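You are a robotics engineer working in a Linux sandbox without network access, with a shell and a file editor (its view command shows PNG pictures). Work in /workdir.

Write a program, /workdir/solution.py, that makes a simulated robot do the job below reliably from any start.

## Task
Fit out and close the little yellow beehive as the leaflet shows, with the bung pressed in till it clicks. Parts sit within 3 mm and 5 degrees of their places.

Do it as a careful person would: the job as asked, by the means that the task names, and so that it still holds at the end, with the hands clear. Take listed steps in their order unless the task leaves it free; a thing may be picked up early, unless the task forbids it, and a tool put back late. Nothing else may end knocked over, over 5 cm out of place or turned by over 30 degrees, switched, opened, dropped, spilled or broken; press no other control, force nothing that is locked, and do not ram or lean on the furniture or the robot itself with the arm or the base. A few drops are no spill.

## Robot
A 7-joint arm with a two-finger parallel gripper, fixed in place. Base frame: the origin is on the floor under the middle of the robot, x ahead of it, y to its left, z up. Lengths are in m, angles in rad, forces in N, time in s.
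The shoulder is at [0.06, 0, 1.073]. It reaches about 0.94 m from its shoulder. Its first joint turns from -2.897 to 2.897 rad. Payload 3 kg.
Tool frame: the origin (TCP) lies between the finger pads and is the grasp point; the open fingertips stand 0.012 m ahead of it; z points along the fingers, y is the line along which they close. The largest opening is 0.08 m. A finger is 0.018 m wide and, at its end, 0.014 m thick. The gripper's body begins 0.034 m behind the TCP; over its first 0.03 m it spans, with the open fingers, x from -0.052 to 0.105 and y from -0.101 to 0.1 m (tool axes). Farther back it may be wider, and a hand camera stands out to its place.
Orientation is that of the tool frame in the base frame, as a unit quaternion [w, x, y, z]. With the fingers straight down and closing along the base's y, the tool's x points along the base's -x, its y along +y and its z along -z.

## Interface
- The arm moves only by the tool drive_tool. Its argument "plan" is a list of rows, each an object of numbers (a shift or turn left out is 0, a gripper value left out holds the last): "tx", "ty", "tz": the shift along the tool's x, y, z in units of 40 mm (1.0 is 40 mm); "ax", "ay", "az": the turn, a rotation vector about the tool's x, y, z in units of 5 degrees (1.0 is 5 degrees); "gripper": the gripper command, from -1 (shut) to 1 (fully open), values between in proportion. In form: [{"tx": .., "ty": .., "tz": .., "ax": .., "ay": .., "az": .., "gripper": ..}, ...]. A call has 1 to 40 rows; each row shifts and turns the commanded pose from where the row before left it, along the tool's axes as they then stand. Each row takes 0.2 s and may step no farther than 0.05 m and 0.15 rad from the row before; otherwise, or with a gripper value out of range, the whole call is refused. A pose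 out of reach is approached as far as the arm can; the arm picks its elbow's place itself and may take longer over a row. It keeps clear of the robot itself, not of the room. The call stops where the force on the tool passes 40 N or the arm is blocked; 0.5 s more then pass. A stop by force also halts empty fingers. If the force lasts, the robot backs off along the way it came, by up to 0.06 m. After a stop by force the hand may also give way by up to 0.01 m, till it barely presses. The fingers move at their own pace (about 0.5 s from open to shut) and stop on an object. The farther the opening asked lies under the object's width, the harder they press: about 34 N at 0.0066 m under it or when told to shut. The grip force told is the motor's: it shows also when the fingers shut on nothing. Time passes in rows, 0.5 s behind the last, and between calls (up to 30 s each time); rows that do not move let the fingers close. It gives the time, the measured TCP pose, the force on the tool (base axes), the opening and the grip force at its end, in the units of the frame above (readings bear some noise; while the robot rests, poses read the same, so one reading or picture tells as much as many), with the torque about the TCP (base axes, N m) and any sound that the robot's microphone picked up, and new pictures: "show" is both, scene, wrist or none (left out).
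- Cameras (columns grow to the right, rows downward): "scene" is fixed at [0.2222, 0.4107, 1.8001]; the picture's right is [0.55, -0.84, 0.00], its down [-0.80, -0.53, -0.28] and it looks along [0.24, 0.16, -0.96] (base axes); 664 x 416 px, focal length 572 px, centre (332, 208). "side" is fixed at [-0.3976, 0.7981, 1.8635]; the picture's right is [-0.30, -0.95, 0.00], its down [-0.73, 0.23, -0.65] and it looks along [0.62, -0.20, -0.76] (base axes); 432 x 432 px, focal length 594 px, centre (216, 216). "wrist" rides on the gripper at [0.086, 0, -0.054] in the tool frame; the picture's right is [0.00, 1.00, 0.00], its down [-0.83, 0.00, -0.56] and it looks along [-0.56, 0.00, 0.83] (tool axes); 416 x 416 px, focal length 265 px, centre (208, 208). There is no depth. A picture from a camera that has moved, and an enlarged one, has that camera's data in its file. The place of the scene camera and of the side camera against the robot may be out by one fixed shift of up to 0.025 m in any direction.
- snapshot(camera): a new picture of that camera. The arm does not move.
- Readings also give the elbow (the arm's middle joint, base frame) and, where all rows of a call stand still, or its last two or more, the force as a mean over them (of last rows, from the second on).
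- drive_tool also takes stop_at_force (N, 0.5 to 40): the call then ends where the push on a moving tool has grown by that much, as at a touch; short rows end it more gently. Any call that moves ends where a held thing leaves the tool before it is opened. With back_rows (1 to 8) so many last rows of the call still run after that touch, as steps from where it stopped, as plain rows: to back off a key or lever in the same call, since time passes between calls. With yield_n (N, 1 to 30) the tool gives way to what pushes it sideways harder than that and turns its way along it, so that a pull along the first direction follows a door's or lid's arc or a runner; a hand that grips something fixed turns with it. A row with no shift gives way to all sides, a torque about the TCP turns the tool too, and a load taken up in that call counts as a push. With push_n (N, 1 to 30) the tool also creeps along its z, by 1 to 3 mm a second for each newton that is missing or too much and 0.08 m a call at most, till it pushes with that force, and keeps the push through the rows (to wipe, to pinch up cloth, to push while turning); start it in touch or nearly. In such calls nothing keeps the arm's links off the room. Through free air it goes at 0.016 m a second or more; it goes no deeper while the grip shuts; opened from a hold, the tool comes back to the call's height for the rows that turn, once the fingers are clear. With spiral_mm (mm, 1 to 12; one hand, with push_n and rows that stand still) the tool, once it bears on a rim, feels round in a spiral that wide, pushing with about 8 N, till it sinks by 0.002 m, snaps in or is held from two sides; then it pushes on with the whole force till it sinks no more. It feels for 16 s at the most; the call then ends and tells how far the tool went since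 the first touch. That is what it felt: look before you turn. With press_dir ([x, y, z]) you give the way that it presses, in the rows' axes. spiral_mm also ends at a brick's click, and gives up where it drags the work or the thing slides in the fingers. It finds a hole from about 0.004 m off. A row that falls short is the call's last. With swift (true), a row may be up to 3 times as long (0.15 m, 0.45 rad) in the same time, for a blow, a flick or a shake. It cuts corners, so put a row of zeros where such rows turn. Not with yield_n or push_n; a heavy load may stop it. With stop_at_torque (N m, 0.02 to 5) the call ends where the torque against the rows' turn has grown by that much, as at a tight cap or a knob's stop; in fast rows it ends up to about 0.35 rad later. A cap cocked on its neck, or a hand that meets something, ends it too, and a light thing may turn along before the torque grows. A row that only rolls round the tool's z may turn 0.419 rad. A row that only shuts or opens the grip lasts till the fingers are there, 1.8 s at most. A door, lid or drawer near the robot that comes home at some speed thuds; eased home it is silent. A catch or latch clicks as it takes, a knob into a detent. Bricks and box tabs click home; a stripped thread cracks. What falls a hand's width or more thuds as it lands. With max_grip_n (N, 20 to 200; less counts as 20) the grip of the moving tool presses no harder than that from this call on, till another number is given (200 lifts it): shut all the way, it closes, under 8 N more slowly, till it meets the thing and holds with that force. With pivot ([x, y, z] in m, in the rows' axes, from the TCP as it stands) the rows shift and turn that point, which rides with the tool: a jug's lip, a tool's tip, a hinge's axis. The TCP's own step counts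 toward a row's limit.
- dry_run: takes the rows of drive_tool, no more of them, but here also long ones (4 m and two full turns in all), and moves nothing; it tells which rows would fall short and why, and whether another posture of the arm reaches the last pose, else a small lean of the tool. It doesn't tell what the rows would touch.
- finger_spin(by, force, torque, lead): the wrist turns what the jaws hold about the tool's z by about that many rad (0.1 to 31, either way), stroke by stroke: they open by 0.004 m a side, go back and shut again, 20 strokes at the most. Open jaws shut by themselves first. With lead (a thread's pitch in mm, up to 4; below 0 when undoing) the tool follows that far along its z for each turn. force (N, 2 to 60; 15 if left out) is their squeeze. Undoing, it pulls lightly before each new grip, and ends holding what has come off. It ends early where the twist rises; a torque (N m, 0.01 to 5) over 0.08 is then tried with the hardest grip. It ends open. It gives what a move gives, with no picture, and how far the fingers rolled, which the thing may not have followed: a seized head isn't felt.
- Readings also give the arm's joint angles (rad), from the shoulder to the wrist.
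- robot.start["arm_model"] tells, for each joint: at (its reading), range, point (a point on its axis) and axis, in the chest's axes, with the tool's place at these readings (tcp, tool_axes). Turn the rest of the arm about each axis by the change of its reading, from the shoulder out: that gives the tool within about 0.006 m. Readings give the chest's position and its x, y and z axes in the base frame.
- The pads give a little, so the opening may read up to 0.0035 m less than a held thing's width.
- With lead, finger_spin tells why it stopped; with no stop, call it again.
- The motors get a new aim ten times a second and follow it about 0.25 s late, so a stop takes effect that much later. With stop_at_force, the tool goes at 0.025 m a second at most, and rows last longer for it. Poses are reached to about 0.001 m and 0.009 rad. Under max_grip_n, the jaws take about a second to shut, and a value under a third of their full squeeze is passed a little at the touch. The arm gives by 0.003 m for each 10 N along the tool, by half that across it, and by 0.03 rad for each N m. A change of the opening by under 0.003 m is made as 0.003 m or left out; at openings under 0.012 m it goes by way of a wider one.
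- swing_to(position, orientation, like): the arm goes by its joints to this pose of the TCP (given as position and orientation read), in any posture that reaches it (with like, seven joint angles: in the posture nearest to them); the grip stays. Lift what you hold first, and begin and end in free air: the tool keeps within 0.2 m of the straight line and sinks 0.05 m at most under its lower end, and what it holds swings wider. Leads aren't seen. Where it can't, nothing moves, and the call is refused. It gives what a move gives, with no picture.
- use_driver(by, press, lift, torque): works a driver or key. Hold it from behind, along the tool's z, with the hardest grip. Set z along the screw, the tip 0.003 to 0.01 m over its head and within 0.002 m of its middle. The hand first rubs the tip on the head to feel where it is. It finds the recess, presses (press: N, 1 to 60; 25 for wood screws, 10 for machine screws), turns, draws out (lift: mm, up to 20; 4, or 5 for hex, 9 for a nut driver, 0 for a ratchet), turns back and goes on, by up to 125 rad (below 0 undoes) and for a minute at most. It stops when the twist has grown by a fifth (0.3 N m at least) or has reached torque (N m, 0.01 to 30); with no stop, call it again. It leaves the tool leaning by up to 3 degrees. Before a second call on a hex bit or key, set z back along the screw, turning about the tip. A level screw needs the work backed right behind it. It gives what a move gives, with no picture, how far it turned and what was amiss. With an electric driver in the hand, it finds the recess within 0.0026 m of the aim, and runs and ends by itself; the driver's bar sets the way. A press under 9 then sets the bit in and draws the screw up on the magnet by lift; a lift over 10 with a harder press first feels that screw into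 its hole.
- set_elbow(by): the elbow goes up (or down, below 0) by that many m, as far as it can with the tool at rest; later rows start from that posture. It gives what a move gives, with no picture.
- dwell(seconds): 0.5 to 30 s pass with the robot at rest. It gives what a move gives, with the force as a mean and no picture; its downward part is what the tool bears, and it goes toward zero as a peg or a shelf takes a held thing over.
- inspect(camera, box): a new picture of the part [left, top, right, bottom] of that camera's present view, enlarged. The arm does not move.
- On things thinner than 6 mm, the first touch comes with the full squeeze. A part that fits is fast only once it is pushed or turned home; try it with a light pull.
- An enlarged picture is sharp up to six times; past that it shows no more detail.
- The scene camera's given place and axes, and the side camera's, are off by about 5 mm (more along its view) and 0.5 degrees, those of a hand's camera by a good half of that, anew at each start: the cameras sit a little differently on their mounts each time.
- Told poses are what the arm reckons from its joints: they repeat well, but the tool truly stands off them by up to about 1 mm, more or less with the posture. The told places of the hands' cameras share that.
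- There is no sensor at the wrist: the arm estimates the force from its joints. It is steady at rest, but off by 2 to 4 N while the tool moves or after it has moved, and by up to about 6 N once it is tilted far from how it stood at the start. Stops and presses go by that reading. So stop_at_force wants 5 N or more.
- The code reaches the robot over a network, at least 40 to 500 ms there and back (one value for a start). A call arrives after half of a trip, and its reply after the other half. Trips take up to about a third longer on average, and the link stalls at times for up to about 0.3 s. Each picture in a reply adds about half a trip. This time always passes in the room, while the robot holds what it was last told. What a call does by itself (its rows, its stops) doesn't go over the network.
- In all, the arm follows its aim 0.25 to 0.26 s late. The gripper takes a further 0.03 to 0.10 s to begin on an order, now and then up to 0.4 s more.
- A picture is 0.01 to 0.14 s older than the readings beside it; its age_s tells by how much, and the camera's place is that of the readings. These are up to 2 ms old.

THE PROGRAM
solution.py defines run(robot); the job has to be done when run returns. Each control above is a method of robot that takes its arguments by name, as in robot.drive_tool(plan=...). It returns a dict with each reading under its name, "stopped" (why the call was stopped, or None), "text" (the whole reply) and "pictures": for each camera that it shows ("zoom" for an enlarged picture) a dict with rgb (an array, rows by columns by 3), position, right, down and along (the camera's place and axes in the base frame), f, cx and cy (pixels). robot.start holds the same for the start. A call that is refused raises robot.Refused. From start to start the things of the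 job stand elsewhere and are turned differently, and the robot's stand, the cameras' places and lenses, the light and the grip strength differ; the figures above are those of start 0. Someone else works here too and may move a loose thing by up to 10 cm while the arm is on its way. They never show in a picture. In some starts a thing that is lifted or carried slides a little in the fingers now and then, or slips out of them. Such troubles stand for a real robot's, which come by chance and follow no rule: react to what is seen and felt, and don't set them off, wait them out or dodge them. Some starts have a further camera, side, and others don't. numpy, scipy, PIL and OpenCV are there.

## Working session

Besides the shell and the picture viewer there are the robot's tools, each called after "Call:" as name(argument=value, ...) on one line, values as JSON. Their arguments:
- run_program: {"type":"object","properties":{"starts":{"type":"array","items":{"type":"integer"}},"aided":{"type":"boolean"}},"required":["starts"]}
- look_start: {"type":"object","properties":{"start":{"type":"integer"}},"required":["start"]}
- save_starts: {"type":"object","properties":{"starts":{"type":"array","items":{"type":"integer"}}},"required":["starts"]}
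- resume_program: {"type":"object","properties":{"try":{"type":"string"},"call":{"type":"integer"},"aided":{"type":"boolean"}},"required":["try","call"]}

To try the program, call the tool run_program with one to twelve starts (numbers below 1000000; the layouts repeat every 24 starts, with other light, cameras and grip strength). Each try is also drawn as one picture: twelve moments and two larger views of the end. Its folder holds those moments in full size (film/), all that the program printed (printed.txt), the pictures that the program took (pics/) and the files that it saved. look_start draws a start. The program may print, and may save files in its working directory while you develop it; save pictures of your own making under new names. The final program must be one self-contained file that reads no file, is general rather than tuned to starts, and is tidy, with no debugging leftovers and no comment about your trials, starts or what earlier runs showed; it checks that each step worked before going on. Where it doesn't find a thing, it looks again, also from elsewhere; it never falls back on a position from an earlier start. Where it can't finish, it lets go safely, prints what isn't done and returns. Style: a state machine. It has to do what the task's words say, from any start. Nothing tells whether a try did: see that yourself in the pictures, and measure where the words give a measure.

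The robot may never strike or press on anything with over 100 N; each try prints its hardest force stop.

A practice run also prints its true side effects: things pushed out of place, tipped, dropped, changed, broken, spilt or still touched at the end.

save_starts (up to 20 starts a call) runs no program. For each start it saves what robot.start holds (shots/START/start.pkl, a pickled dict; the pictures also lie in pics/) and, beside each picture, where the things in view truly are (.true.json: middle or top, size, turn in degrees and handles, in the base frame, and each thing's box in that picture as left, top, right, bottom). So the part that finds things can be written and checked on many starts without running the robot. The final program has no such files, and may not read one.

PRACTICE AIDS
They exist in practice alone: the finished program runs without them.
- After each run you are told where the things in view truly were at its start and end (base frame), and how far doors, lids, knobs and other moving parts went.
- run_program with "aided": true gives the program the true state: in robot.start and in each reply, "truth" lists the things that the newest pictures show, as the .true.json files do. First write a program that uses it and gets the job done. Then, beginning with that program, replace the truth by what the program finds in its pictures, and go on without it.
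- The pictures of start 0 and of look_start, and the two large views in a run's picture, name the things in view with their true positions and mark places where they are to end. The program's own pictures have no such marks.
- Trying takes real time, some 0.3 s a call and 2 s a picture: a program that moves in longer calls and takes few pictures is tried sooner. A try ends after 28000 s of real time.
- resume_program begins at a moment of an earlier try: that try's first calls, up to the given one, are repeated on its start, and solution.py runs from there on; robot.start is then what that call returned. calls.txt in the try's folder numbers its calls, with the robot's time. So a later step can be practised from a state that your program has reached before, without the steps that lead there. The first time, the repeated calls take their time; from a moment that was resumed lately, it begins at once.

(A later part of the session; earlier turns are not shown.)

Call:
run_program(starts=[144,145,146,147,148,149,150,151,152,153,154,162])

```text
start 144: the program ran to its end; ended at 1067 s after 532 calls; force stops 0; side effects: none; picture: runs/062_start144/film.png
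truly, at the start (base frame, m): comb frame middle [0.63, 0.496, 0.797], turned -40.0 degrees; comb frame middle [0.666, 0.465, 0.797], turned -40.0 degrees; comb frame middle [0.702, 0.435, 0.797], turned -40.0 degrees; comb frame middle [0.738, 0.404, 0.797], turned -40.0 degrees; queen excluder middle [0.501, 0.398, 0.789], turned -42.0 degrees; bee feeder middle [0.539, 0.309, 0.784], turned -51.0 degrees; entrance block middle [0.663, 0.28, 0.751], turned 172.0 degrees; crown board middle [0.305, 0.816, 0.75], turned -43.0 degrees; hive roof middle [0.169, 0.736, 0.768], turned -44.0 degrees; feed hole bung middle [0.586, 0.236, 0.749], turned -123.0 degrees; excluder holder middle [0.503, 0.396, 0.751], turned -42.0 degrees
truly, at the end (base frame, m): comb frame middle [0.4, 0.655, 0.797], turned -45.0 degrees; comb frame middle [0.423, 0.631, 0.797], turned -45.0 degrees; comb frame middle [0.448, 0.606, 0.797], turned -45.0 degrees; comb frame middle [0.472, 0.582, 0.797], turned -45.0 degrees; queen excluder middle [0.488, 0.565, 0.794], turned -45.0 degrees; bee feeder middle [0.508, 0.547, 0.794], turned -45.0 degrees; entrance block middle [0.384, 0.567, 0.761], turned 135.0 degrees; crown board middle [0.456, 0.597, 0.85], turned -45.0 degrees; hive roof middle [0.457, 0.598, 0.858], turned -45.0 degrees; feed hole bung middle [0.456, 0.597, 0.849], turned -123.0 degrees; mating hive body middle [0.443, 0.585, 0.79], turned -45.0 degrees; excluder holder middle [0.503, 0.396, 0.751], turned -42.0 degrees; beehive leaflet middle [0.625, 0.766, 0.873], turned -45.0 degrees; frame holder middle [0.684, 0.45, 0.79], turned -40.0 degrees

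start 145: the program ran to its end; ended at 917 s after 372 calls; force stops 0; side effects: mh grid on the floor; picture: runs/062_start145/film.png
truly, at the start (base frame, m): comb frame middle [0.344, 0.506, 0.797], turned 136.0 degrees; comb frame middle [0.31, 0.539, 0.797], turned 136.0 degrees; comb frame middle [0.276, 0.571, 0.797], turned 136.0 degrees; comb frame middle [0.242, 0.604, 0.797], turned 136.0 degrees; queen excluder middle [0.463, 0.627, 0.789], turned 132.0 degrees; bee feeder middle [0.389, 0.668, 0.784], turned 127.0 degrees; entrance block middle [0.106, 0.577, 0.751], turned 10.0 degrees; crown board middle [0.64, 0.195, 0.75], turned 135.0 degrees; hive roof middle [0.792, 0.261, 0.768], turned 131.0 degrees; feed hole bung middle [0.271, 0.721, 0.749], turned 46.0 degrees; frame holder middle [0.293, 0.555, 0.79], turned 136.0 degrees; beehive leaflet middle [0.33, 0.259, 0.873], turned 135.0 degrees; mating hive body middle [0.511, 0.441, 0.79], turned 135.0 degrees; excluder holder middle [0.462, 0.629, 0.751], turned 132.0 degrees
truly, at the end (base frame, m): comb frame middle [0.344, 0.506, 0.797], turned 136.0 degrees; comb frame middle [0.31, 0.539, 0.797], turned 136.0 degrees; comb frame middle [0.276, 0.571, 0.797], turned 136.0 degrees; comb frame middle [0.242, 0.604, 0.797], turned 136.0 degrees; queen excluder middle [1.039, 0.387, 0.002], turned 134.0 degrees; bee feeder middle [0.389, 0.668, 0.784], turned 127.0 degrees; entrance block middle [0.106, 0.577, 0.751], turned 10.0 degrees; crown board middle [0.64, 0.195, 0.75], turned 135.0 degrees; hive roof middle [0.792, 0.261, 0.768], turned 131.0 degrees; feed hole bung middle [0.271, 0.721, 0.749], turned 46.0 degrees; grooved post middle [0.844, -0.023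, 0.81], turned -135.0 degrees; gauze panel middle [0.991, 0.041, 0.794], turned -135.0 degrees; mating hive body middle [0.511, 0.441, 0.79], turned 135.0 degrees; grooved post middle [0.885, -0.064, 0.81], turned -135.0 degrees; gauze panel middle [1.021, 0.012, 0.794], turned -135.0 degrees
Not done: queen excluder, feeder, comb frame 1, comb frame 2, comb frame 3, comb frame 4, entrance block, crown board, bung, roof

start 146: the program ran to its end; ended at 988 s after 528 calls; force stops 0; side effects: none; picture: runs/062_start146/film.png
truly, at the start (base frame, m): comb frame middle [0.656, 0.488, 0.797], turned -47.0 degrees; comb frame middle [0.688, 0.453, 0.797], turned -47.0 degrees; comb frame middle [0.72, 0.419, 0.797], turned -47.0 degrees; comb frame middle [0.752, 0.385, 0.797], turned -47.0 degrees; queen excluder middle [0.545, 0.382, 0.789], turned -50.0 degrees; bee feeder middle [0.596, 0.326, 0.784], turned -46.0 degrees; entrance block middle [0.596, 0.224, 0.751], turned 74.0 degrees; crown board middle [0.338, 0.772, 0.75], turned -49.0 degrees; hive roof middle [0.207, 0.678, 0.768], turned -47.0 degrees; feed hole bung middle [0.649, 0.289, 0.749], turned 29.0 degrees; excluder holder middle [0.546, 0.38, 0.751], turned -50.0 degrees; mating hive body middle [0.479, 0.549, 0.79], turned -45.0 degrees
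truly, at the end (base frame, m): comb frame middle [0.434, 0.619, 0.797], turned -45.0 degrees; comb frame middle [0.457, 0.595, 0.797], turned -45.0 degrees; comb frame middle [0.482, 0.571, 0.797], turned -45.0 degrees; comb frame middle [0.506, 0.547, 0.797], turned -45.0 degrees; queen excluder middle [0.524, 0.53, 0.794], turned -45.0 degrees; bee feeder middle [0.541, 0.511, 0.794], turned -45.0 degrees; entrance block middle [0.418, 0.533, 0.761], turned 135.0 degrees; crown board middle [0.49, 0.562, 0.85], turned -45.0 degrees; hive roof middle [0.491, 0.563, 0.858], turned -45.0 degrees; mating hive body middle [0.478, 0.55, 0.79], turned -45.0 degrees; excluder holder middle [0.546, 0.381, 0.751], turned -50.0 degrees; beehive leaflet middle [0.66, 0.731, 0.873], turned -45.0 degrees; frame holder middle [0.704, 0.436, 0.79], turned -47.0 degrees

start 147: the program ran to its end; ended at 1043 s after 538 calls; force stops 0; side effects: none; picture: runs/062_start147/film.png
truly, at the start (base frame, m): comb frame middle [0.556, 0.442, 0.797], turned -49.0 degrees; comb frame middle [0.587, 0.407, 0.797], turned -49.0 degrees; comb frame middle [0.618, 0.371, 0.797], turned -49.0 degrees; comb frame middle [0.649, 0.336, 0.797], turned -49.0 degrees; queen excluder middle [0.427, 0.332, 0.789], turned -54.0 degrees; bee feeder middle [0.545, 0.228, 0.784], turned -51.0 degrees; entrance block middle [0.556, 0.157, 0.751], turned 52.0 degrees; crown board middle [0.282, 0.803, 0.75], turned -34.0 degrees; hive roof middle [0.144, 0.637, 0.768], turned -42.0 degrees; feed hole bung middle [0.791, 0.368, 0.749], turned 115.0 degrees; mating hive body middle [0.373, 0.514, 0.79], turned -45.0 degrees; excluder holder middle [0.429, 0.331, 0.751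], turned -54.0 degrees
truly, at the end (base frame, m): comb frame middle [0.329, 0.584, 0.797], turned -45.0 degrees; comb frame middle [0.353, 0.56, 0.797], turned -45.0 degrees; comb frame middle [0.376, 0.536, 0.797], turned -45.0 degrees; comb frame middle [0.401, 0.512, 0.797], turned -45.0 degrees; queen excluder middle [0.418, 0.495, 0.794], turned -45.0 degrees; bee feeder middle [0.437, 0.477, 0.794], turned -45.0 degrees; entrance block middle [0.313, 0.497, 0.761], turned 135.0 degrees; crown board middle [0.386, 0.527, 0.85], turned -45.0 degrees; hive roof middle [0.386, 0.527, 0.858], turned -45.0 degrees; feed hole bung middle [0.386, 0.527, 0.849], turned 114.0 degrees; mating hive body middle [0.373, 0.515, 0.79], turned -45.0 degrees; excluder holder middle [0.428, 0.331, 0.751], turned -54.0 degrees; beehive leaflet middle [0.616, 0.637, 0.873], turned -45.0 degrees; frame holder middle [0.602, 0.389, 0.79], turned -49.0 degrees

start 148: the program ran to its end; ended at 883 s after 447 calls; force stops 0; side effects: none; picture: runs/062_start148/film.png
truly, at the start (base frame, m): comb frame middle [0.284, 0.565, 0.797], turned 138.0 degrees; comb frame middle [0.249, 0.597, 0.797], turned 138.0 degrees; comb frame middle [0.214, 0.628, 0.797], turned 138.0 degrees; comb frame middle [0.179, 0.66, 0.797], turned 138.0 degrees; queen excluder middle [0.364, 0.73, 0.789], turned 161.0 degrees; bee feeder middle [0.275, 0.828, 0.784], turned -92.0 degrees; entrance block middle [0.499, 0.623, 0.751], turned 148.0 degrees; crown board middle [0.603, 0.25, 0.75], turned 139.0 degrees; hive roof middle [0.727, 0.357, 0.768], turned 130.0 degrees; feed hole bung middle [0.173, 0.771, 0.749], turned -93.0 degrees; beehive leaflet middle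 [0.259, 0.33, 0.873], turned 135.0 degrees; mating hive body middle [0.44, 0.511, 0.79], turned 135.0 degrees; grooved post middle [0.773, 0.048, 0.81], turned -135.0 degrees
truly, at the end (base frame, m): comb frame middle [0.485, 0.442, 0.797], turned 135.0 degrees; comb frame middle [0.461, 0.466, 0.797], turned 135.0 degrees; comb frame middle [0.436, 0.49, 0.797], turned 135.0 degrees; comb frame middle [0.413, 0.514, 0.797], turned 135.0 degrees; queen excluder middle [0.395, 0.531, 0.794], turned 135.0 degrees; bee feeder middle [0.377, 0.55, 0.794], turned -45.0 degrees; entrance block middle [0.501, 0.529, 0.761], turned -45.0 degrees; crown board middle [0.428, 0.499, 0.85], turned 135.0 degrees; hive roof middle [0.727, 0.357, 0.768], turned 130.0 degrees; feed hole bung middle [0.323, 0.641, 0.749], turned -4.0 degrees; frame holder middle [0.233, 0.612, 0.79], turned 138.0 degrees; excluder holder middle [0.362, 0.73, 0.751], turned 162.0 degrees; mating hive body middle [0.441, 0.511, 0.79], turned 135.0 degrees; beehive leaflet middle [0.259, 0.33, 0.873], turned 135.0 degrees
Not done: bung, crown board, roof

start 149: the program ran to its end; ended at 1340 s after 629 calls; force stops 0; side effects: none; picture: runs/062_start149/film.png
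truly, at the start (base frame, m): comb frame middle [0.808, -0.084, 0.797], turned -90.0 degrees; comb frame middle [0.808, -0.131, 0.797], turned -90.0 degrees; comb frame middle [0.809, -0.178, 0.797], turned -90.0 degrees; comb frame middle [0.809, -0.225, 0.797], turned -90.0 degrees; queen excluder middle [0.643, -0.061, 0.789], turned -90.0 degrees; bee feeder middle [0.61, -0.147, 0.784], turned -115.0 degrees; entrance block middle [0.894, -0.304, 0.751], turned -88.0 degrees; crown board middle [0.808, 0.359, 0.75], turned -94.0 degrees; hive roof middle [0.628, 0.361, 0.768], turned -90.0 degrees; feed hole bung middle [0.617, -0.242, 0.749], turned -44.0 degrees
truly, at the end (base frame, m): comb frame middle [0.744, 0.181, 0.797], turned -90.0 degrees; comb frame middle [0.745, 0.147, 0.797], turned -90.0 degrees; comb frame middle [0.745, 0.112, 0.797], turned -90.0 degrees; comb frame middle [0.746, 0.078, 0.797], turned -90.0 degrees; queen excluder middle [0.744, 0.054, 0.794], turned -90.0 degrees; bee feeder middle [0.745, 0.027, 0.794], turned -90.0 degrees; entrance block middle [0.672, 0.13, 0.761], turned -90.0 degrees; crown board middle [0.745, 0.101, 0.85], turned -91.0 degrees; hive roof middle [0.746, 0.101, 0.858], turned -90.0 degrees; feed hole bung middle [0.745, 0.101, 0.849], turned -44.0 degrees; mating hive body middle [0.727, 0.1, 0.79], turned -90.0 degrees; beehive leaflet middle [0.988, 0.142, 0.873], turned -90.0 degrees; frame holder middle [0.809, -0.155, 0.79], turned -90.0 degrees; excluder holder middle [0.643, -0.063, 0.751], turned -89.0 degrees

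start 150: the program ran to its end; ended at 1598 s after 728 calls; force stops 0; side effects: none; picture: runs/062_start150/film.png
truly, at the start (base frame, m): comb frame middle [0.511, 0.484, 0.797], turned -46.0 degrees; comb frame middle [0.544, 0.451, 0.797], turned -46.0 degrees; comb frame middle [0.577, 0.417, 0.797], turned -46.0 degrees; comb frame middle [0.61, 0.384, 0.797], turned -46.0 degrees; queen excluder middle [0.415, 0.35, 0.789], turned -69.0 degrees; bee feeder middle [0.531, 0.292, 0.784], turned -151.0 degrees; entrance block middle [0.705, 0.505, 0.751], turned 143.0 degrees; crown board middle [0.183, 0.81, 0.75], turned -42.0 degrees; hive roof middle [0.099, 0.662, 0.768], turned -48.0 degrees; feed hole bung middle [0.438, 0.248, 0.749], turned 71.0 degrees; mating hive body middle [0.337, 0.549, 0.79], turned -45.0 degrees; excluder holder middle [0.415, 0.348, 0.751], turned -69.0 degrees
truly, at the end (base frame, m): comb frame middle [0.294, 0.619, 0.797], turned -45.0 degrees; comb frame middle [0.318, 0.595, 0.797], turned -45.0 degrees; comb frame middle [0.341, 0.57, 0.797], turned -45.0 degrees; comb frame middle [0.366, 0.546, 0.797], turned -45.0 degrees; queen excluder middle [0.383, 0.53, 0.794], turned -45.0 degrees; bee feeder middle [0.402, 0.511, 0.794], turned 135.0 degrees; entrance block middle [0.278, 0.531, 0.761], turned -45.0 degrees; crown board middle [0.35, 0.563, 0.85], turned -45.0 degrees; hive roof middle [0.351, 0.562, 0.858], turned -45.0 degrees; feed hole bung middle [0.35, 0.563, 0.849], turned 73.0 degrees; mating hive body middle [0.337, 0.549, 0.79], turned -45.0 degrees; excluder holder middle [0.415, 0.349, 0.751], turned -69.0 degrees; beehive leaflet middle [0.519, 0.731, 0.873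], turned -45.0 degrees; frame holder middle [0.561, 0.432, 0.79], turned -46.0 degrees

start 151: the program ran to its end; ended at 899 s after 500 calls; force stops 0; side effects: none; picture: runs/062_start151/film.png
truly, at the start (base frame, m): comb frame middle [0.654, 0.325, 0.797], turned -43.0 degrees; comb frame middle [0.688, 0.293, 0.797], turned -43.0 degrees; comb frame middle [0.722, 0.261, 0.797], turned -43.0 degrees; comb frame middle [0.757, 0.229, 0.797], turned -43.0 degrees; queen excluder middle [0.542, 0.238, 0.789], turned -44.0 degrees; bee feeder middle [0.61, 0.196, 0.784], turned -41.0 degrees; entrance block middle [0.552, 0.111, 0.751], turned 61.0 degrees; crown board middle [0.35, 0.654, 0.75], turned -45.0 degrees; hive roof middle [0.212, 0.559, 0.768], turned -49.0 degrees; feed hole bung middle [0.657, 0.065, 0.749], turned -128.0 degrees
truly, at the end (base frame, m): comb frame middle [0.435, 0.478, 0.797], turned -45.0 degrees; comb frame middle [0.459, 0.454, 0.797], turned -45.0 degrees; comb frame middle [0.483, 0.429, 0.797], turned -45.0 degrees; comb frame middle [0.508, 0.405, 0.797], turned -45.0 degrees; queen excluder middle [0.524, 0.388, 0.794], turned -45.0 degrees; bee feeder middle [0.543, 0.369, 0.794], turned -45.0 degrees; entrance block middle [0.418, 0.391, 0.761], turned 135.0 degrees; crown board middle [0.492, 0.422, 0.85], turned -45.0 degrees; hive roof middle [0.492, 0.421, 0.858], turned -45.0 degrees; feed hole bung middle [0.492, 0.422, 0.849], turned -128.0 degrees; mating hive body middle [0.479, 0.408, 0.79], turned -45.0 degrees; excluder holder middle [0.544, 0.237, 0.751], turned -43.0 degrees; beehive leaflet middle [0.66, 0.589, 0.873], turned -45.0 degrees; frame holder middle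 [0.705, 0.277, 0.79], turned -43.0 degrees

start 152: the program ran to its end; ended at 1040 s after 542 calls; force stops 0; side effects: none; picture: runs/062_start152/film.png
truly, at the start (base frame, m): comb frame middle [0.664, 0.488, 0.797], turned -45.0 degrees; comb frame middle [0.698, 0.455, 0.797], turned -45.0 degrees; comb frame middle [0.731, 0.422, 0.797], turned -45.0 degrees; comb frame middle [0.764, 0.388, 0.797], turned -45.0 degrees; queen excluder middle [0.556, 0.394, 0.789], turned -53.0 degrees; bee feeder middle [0.822, 0.345, 0.784], turned -18.0 degrees; entrance block middle [0.629, 0.342, 0.751], turned 35.0 degrees; crown board middle [0.35, 0.795, 0.75], turned -45.0 degrees; hive roof middle [0.214, 0.711, 0.768], turned -49.0 degrees; feed hole bung middle [0.567, 0.271, 0.749], turned -107.0 degrees; excluder holder middle [0.557, 0.393, 0.751], turned -53.0 degrees
truly, at the end (base frame, m): comb frame middle [0.435, 0.619, 0.797], turned -45.0 degrees; comb frame middle [0.459, 0.595, 0.797], turned -45.0 degrees; comb frame middle [0.484, 0.571, 0.797], turned -45.0 degrees; comb frame middle [0.507, 0.547, 0.797], turned -45.0 degrees; queen excluder middle [0.524, 0.531, 0.794], turned -45.0 degrees; bee feeder middle [0.543, 0.511, 0.794], turned -45.0 degrees; entrance block middle [0.418, 0.533, 0.761], turned 135.0 degrees; crown board middle [0.492, 0.563, 0.85], turned -45.0 degrees; hive roof middle [0.492, 0.563, 0.858], turned -45.0 degrees; feed hole bung middle [0.492, 0.563, 0.849], turned -107.0 degrees; mating hive body middle [0.479, 0.55, 0.79], turned -45.0 degrees; excluder holder middle [0.557, 0.394, 0.751], turned -53.0 degrees; beehive leaflet middle [0.66, 0.731, 0.873], turned -45.0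 degrees; frame holder middle [0.715, 0.438, 0.79], turned -45.0 degrees

start 153: the program ran to its end; ended at 1047 s after 546 calls; force stops 0; side effects: none; picture: runs/062_start153/film.png
truly, at the start (base frame, m): comb frame middle [0.735, 0.276, 0.797], turned -45.0 degrees; comb frame middle [0.768, 0.243, 0.797], turned -45.0 degrees; comb frame middle [0.802, 0.209, 0.797], turned -45.0 degrees; comb frame middle [0.835, 0.176, 0.797], turned -45.0 degrees; queen excluder middle [0.636, 0.173, 0.789], turned -42.0 degrees; bee feeder middle [0.446, 0.247, 0.784], turned 40.0 degrees; entrance block middle [0.738, 0.138, 0.751], turned 142.0 degrees; crown board middle [0.421, 0.583, 0.75], turned -45.0 degrees; hive roof middle [0.304, 0.448, 0.768], turned -47.0 degrees; feed hole bung middle [0.74, -0.028, 0.749], turned 87.0 degrees; mating hive body middle [0.549, 0.337, 0.79], turned -45.0 degrees; excluder holder middle [0.638, 0.172, 0.751], turned -42.0 degrees
truly, at the end (base frame, m): comb frame middle [0.505, 0.407, 0.797], turned -45.0 degrees; comb frame middle [0.53, 0.382, 0.797], turned -45.0 degrees; comb frame middle [0.553, 0.358, 0.797], turned -45.0 degrees; comb frame middle [0.578, 0.335, 0.797], turned -45.0 degrees; queen excluder middle [0.594, 0.317, 0.794], turned -45.0 degrees; bee feeder middle [0.614, 0.298, 0.794], turned -45.0 degrees; entrance block middle [0.49, 0.32, 0.761], turned 135.0 degrees; crown board middle [0.562, 0.35, 0.85], turned -46.0 degrees; hive roof middle [0.563, 0.349, 0.858], turned -46.0 degrees; feed hole bung middle [0.562, 0.35, 0.849], turned 86.0 degrees; mating hive body middle [0.55, 0.337, 0.79], turned -45.0 degrees; excluder holder middle [0.637, 0.172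, 0.751], turned -42.0 degrees; beehive leaflet middle [0.731, 0.519, 0.873], turned -45.0 degrees; frame holder middle [0.785, 0.227, 0.79], turned -45.0 degrees

start 154: the program ran to its end; ended at 908 s after 513 calls; force stops 0; side effects: none; picture: runs/062_start154/film.png
truly, at the start (base frame, m): comb frame middle [0.346, 0.5, 0.797], turned 135.0 degrees; comb frame middle [0.313, 0.533, 0.797], turned 135.0 degrees; comb frame middle [0.28, 0.567, 0.797], turned 135.0 degrees; comb frame middle [0.247, 0.6, 0.797], turned 135.0 degrees; queen excluder middle [0.453, 0.602, 0.789], turned 134.0 degrees; bee feeder middle [0.593, 0.595, 0.784], turned -138.0 degrees; entrance block middle [0.367, 0.635, 0.751], turned -153.0 degrees; crown board middle [0.674, 0.072, 0.75], turned -93.0 degrees; hive roof middle [0.787, 0.296, 0.768], turned 130.0 degrees; feed hole bung middle [0.403, 0.736, 0.749], turned -108.0 degrees; frame holder middle [0.296, 0.55, 0.79], turned 135.0 degrees; beehive leaflet middle [0.298, 0.297, 0.873], turned 136.0 degrees; excluder holder middle [0.451, 0.603, 0.751], turned 134.0 degrees
truly, at the end (base frame, m): comb frame middle [0.555, 0.371, 0.797], turned 135.0 degrees; comb frame middle [0.531, 0.394, 0.797], turned 135.0 degrees; comb frame middle [0.507, 0.42, 0.797], turned 135.0 degrees; comb frame middle [0.483, 0.443, 0.797], turned 135.0 degrees; queen excluder middle [0.466, 0.46, 0.794], turned 135.0 degrees; bee feeder middle [0.446, 0.48, 0.794], turned 135.0 degrees; entrance block middle [0.571, 0.458, 0.761], turned 135.0 degrees; crown board middle [0.499, 0.428, 0.85], turned -45.0 degrees; hive roof middle [0.499, 0.428, 0.858], turned 135.0 degrees; feed hole bung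 middle [0.499, 0.428, 0.849], turned -123.0 degrees; mating hive body middle [0.511, 0.441, 0.79], turned 135.0 degrees; excluder holder middle [0.451, 0.603, 0.751], turned 134.0 degrees; beehive leaflet middle [0.298, 0.297, 0.873], turned 136.0 degrees; frame holder middle [0.297, 0.55, 0.79], turned 135.0 degrees

start 162: the program ran to its end; ended at 1069 s after 557 calls; force stops 1, the hardest at 40 N; side effects: none; picture: runs/062_start162/film.png
truly, at the start (base frame, m): comb frame middle [0.273, 0.57, 0.797], turned 136.0 degrees; comb frame middle [0.239, 0.602, 0.797], turned 136.0 degrees; comb frame middle [0.205, 0.635, 0.797], turned 136.0 degrees; comb frame middle [0.171, 0.667, 0.797], turned 136.0 degrees; queen excluder middle [0.376, 0.695, 0.789], turned 122.0 degrees; bee feeder middle [0.242, 0.778, 0.784], turned 19.0 degrees; entrance block middle [0.135, 0.731, 0.751], turned -57.0 degrees; crown board middle [0.576, 0.135, 0.75], turned 135.0 degrees; hive roof middle [0.705, 0.344, 0.768], turned 136.0 degrees; feed hole bung middle [0.358, 0.813, 0.749], turned -103.0 degrees; beehive leaflet middle [0.247, 0.335, 0.873], turned 135.0 degrees; mating hive body middle [0.44, 0.511, 0.79], turned 135.0 degrees
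truly, at the end (base frame, m): comb frame middle [0.485, 0.442, 0.797], turned 135.0 degrees; comb frame middle [0.461, 0.466, 0.797], turned 135.0 degrees; comb frame middle [0.437, 0.491, 0.797], turned 135.0 degrees; comb frame middle [0.411, 0.514, 0.797], turned 135.0 degrees; queen excluder middle [0.395, 0.53, 0.794], turned 135.0 degrees; bee feeder middle [0.376, 0.55, 0.794], turned -45.0 degrees; entrance block middle [0.501, 0.529, 0.761], turned 135.0 degrees; crown board middle [0.428, 0.499, 0.85], turned 135.0 degrees; hive roof middle [0.428, 0.499, 0.858], turned 135.0 degrees; feed hole bung middle [0.428, 0.499, 0.849], turned -126.0 degrees; mating hive body middle [0.44, 0.511, 0.79], turned 135.0 degrees; excluder holder middle [0.375, 0.696, 0.751], turned 122.0 degrees; frame holder middle [0.222, 0.619, 0.79], turned 136.0 degrees; beehive leaflet middle [0.247, 0.335, 0.873], turned 135.0 degrees
```

```bash
cd /workdir; ls; ls dev; cmp solution.py dev/final_v1.py && echo same; ls tries 2>/dev/null | tail -20; wc solution.py src/*
```

```text
dev
pics
runs
shots
solution.py
src
src_bak1
src_bak2
src_bak3
src_bak4
src_bak5
src_bak6
src_bak7
src_bak8
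src_bak9
start0
base.py
build.sh
bung.pkl
cal.pkl
data.py
dimfit.py
dims.py
drops.py
e1.py
e2.py
e3.py
e4.py
e5.py
e6.py
ed.py
errs.py
ev.py
fails.py
final.py
final_v1.py
held.pkl
hook.py
joints.py
lay.pkl
lean.py
lg
load.py
mix1.txt
mix2.txt
mk.sh
mkheld.py
mkres.py
mont.py
moved.py
rec.py
replay.py
rng
series.py
slides.py
story.py
t_blockbias.py
t_bung.py
t_bungdata.py
t_cal.py
t_chain.py
t_dims2.py
t_dims3.py
t_find.py
t_held.py
t_held2.py
t_hunt.py
t_mix.py
t_plan.py
t_pose.py
t_roof.py
t_slide.py
t_track.py
t_why.py
t_x.py
t_y.py
tools.py
topmap.py
truths.py
unused.py
v.py
x_press.py
same
  2390  15918 126968 solution.py
    22    132    848 src/00_header.py
   163    689   5266 src/10_geometry.py
   152   1302   8882 src/20_shapes.py
   342   2559  18843 src/30_vision.py
   264   1866  16207 src/35_lost.py
   272   1641  13664 src/40_arm.py
   243   1599  13246 src/50_bench.py
   373   3035  22620 src/60_steps.py
   591   3417  30854 src/70_machine.py
  4812  32158 257398 total
```

```bash
cd /workdir; ls runs | tail -20; ls runs/062* | head -80
```

```text
061_start133
061_start134
061_start135
061_start136
061_start139
061_start140
061_start141
061_start143
062_start144
062_start145
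062_start146
062_start147
062_start148
062_start149
062_start150
062_start151
062_start152
062_start153
062_start154
062_start162
runs/062_start144:
calls.txt
film
film.png
pics
printed.txt
solution.py

runs/062_start145:
calls.txt
film
film.png
pics
printed.txt
solution.py

runs/062_start146:
calls.txt
film
film.png
pics
printed.txt
solution.py

runs/062_start147:
calls.txt
film
film.png
pics
printed.txt
solution.py

runs/062_start148:
calls.txt
film
film.png
pics
printed.txt
solution.py

runs/062_start149:
calls.txt
film
film.png
pics
printed.txt
solution.py

runs/062_start150:
calls.txt
film
film.png
pics
printed.txt
solution.py

runs/062_start151:
calls.txt
film
film.png
pics
printed.txt
solution.py

runs/062_start152:
calls.txt
film
film.png
pics
printed.txt
solution.py

runs/062_start153:
calls.txt
film
film.png
pics
printed.txt
solution.py
```

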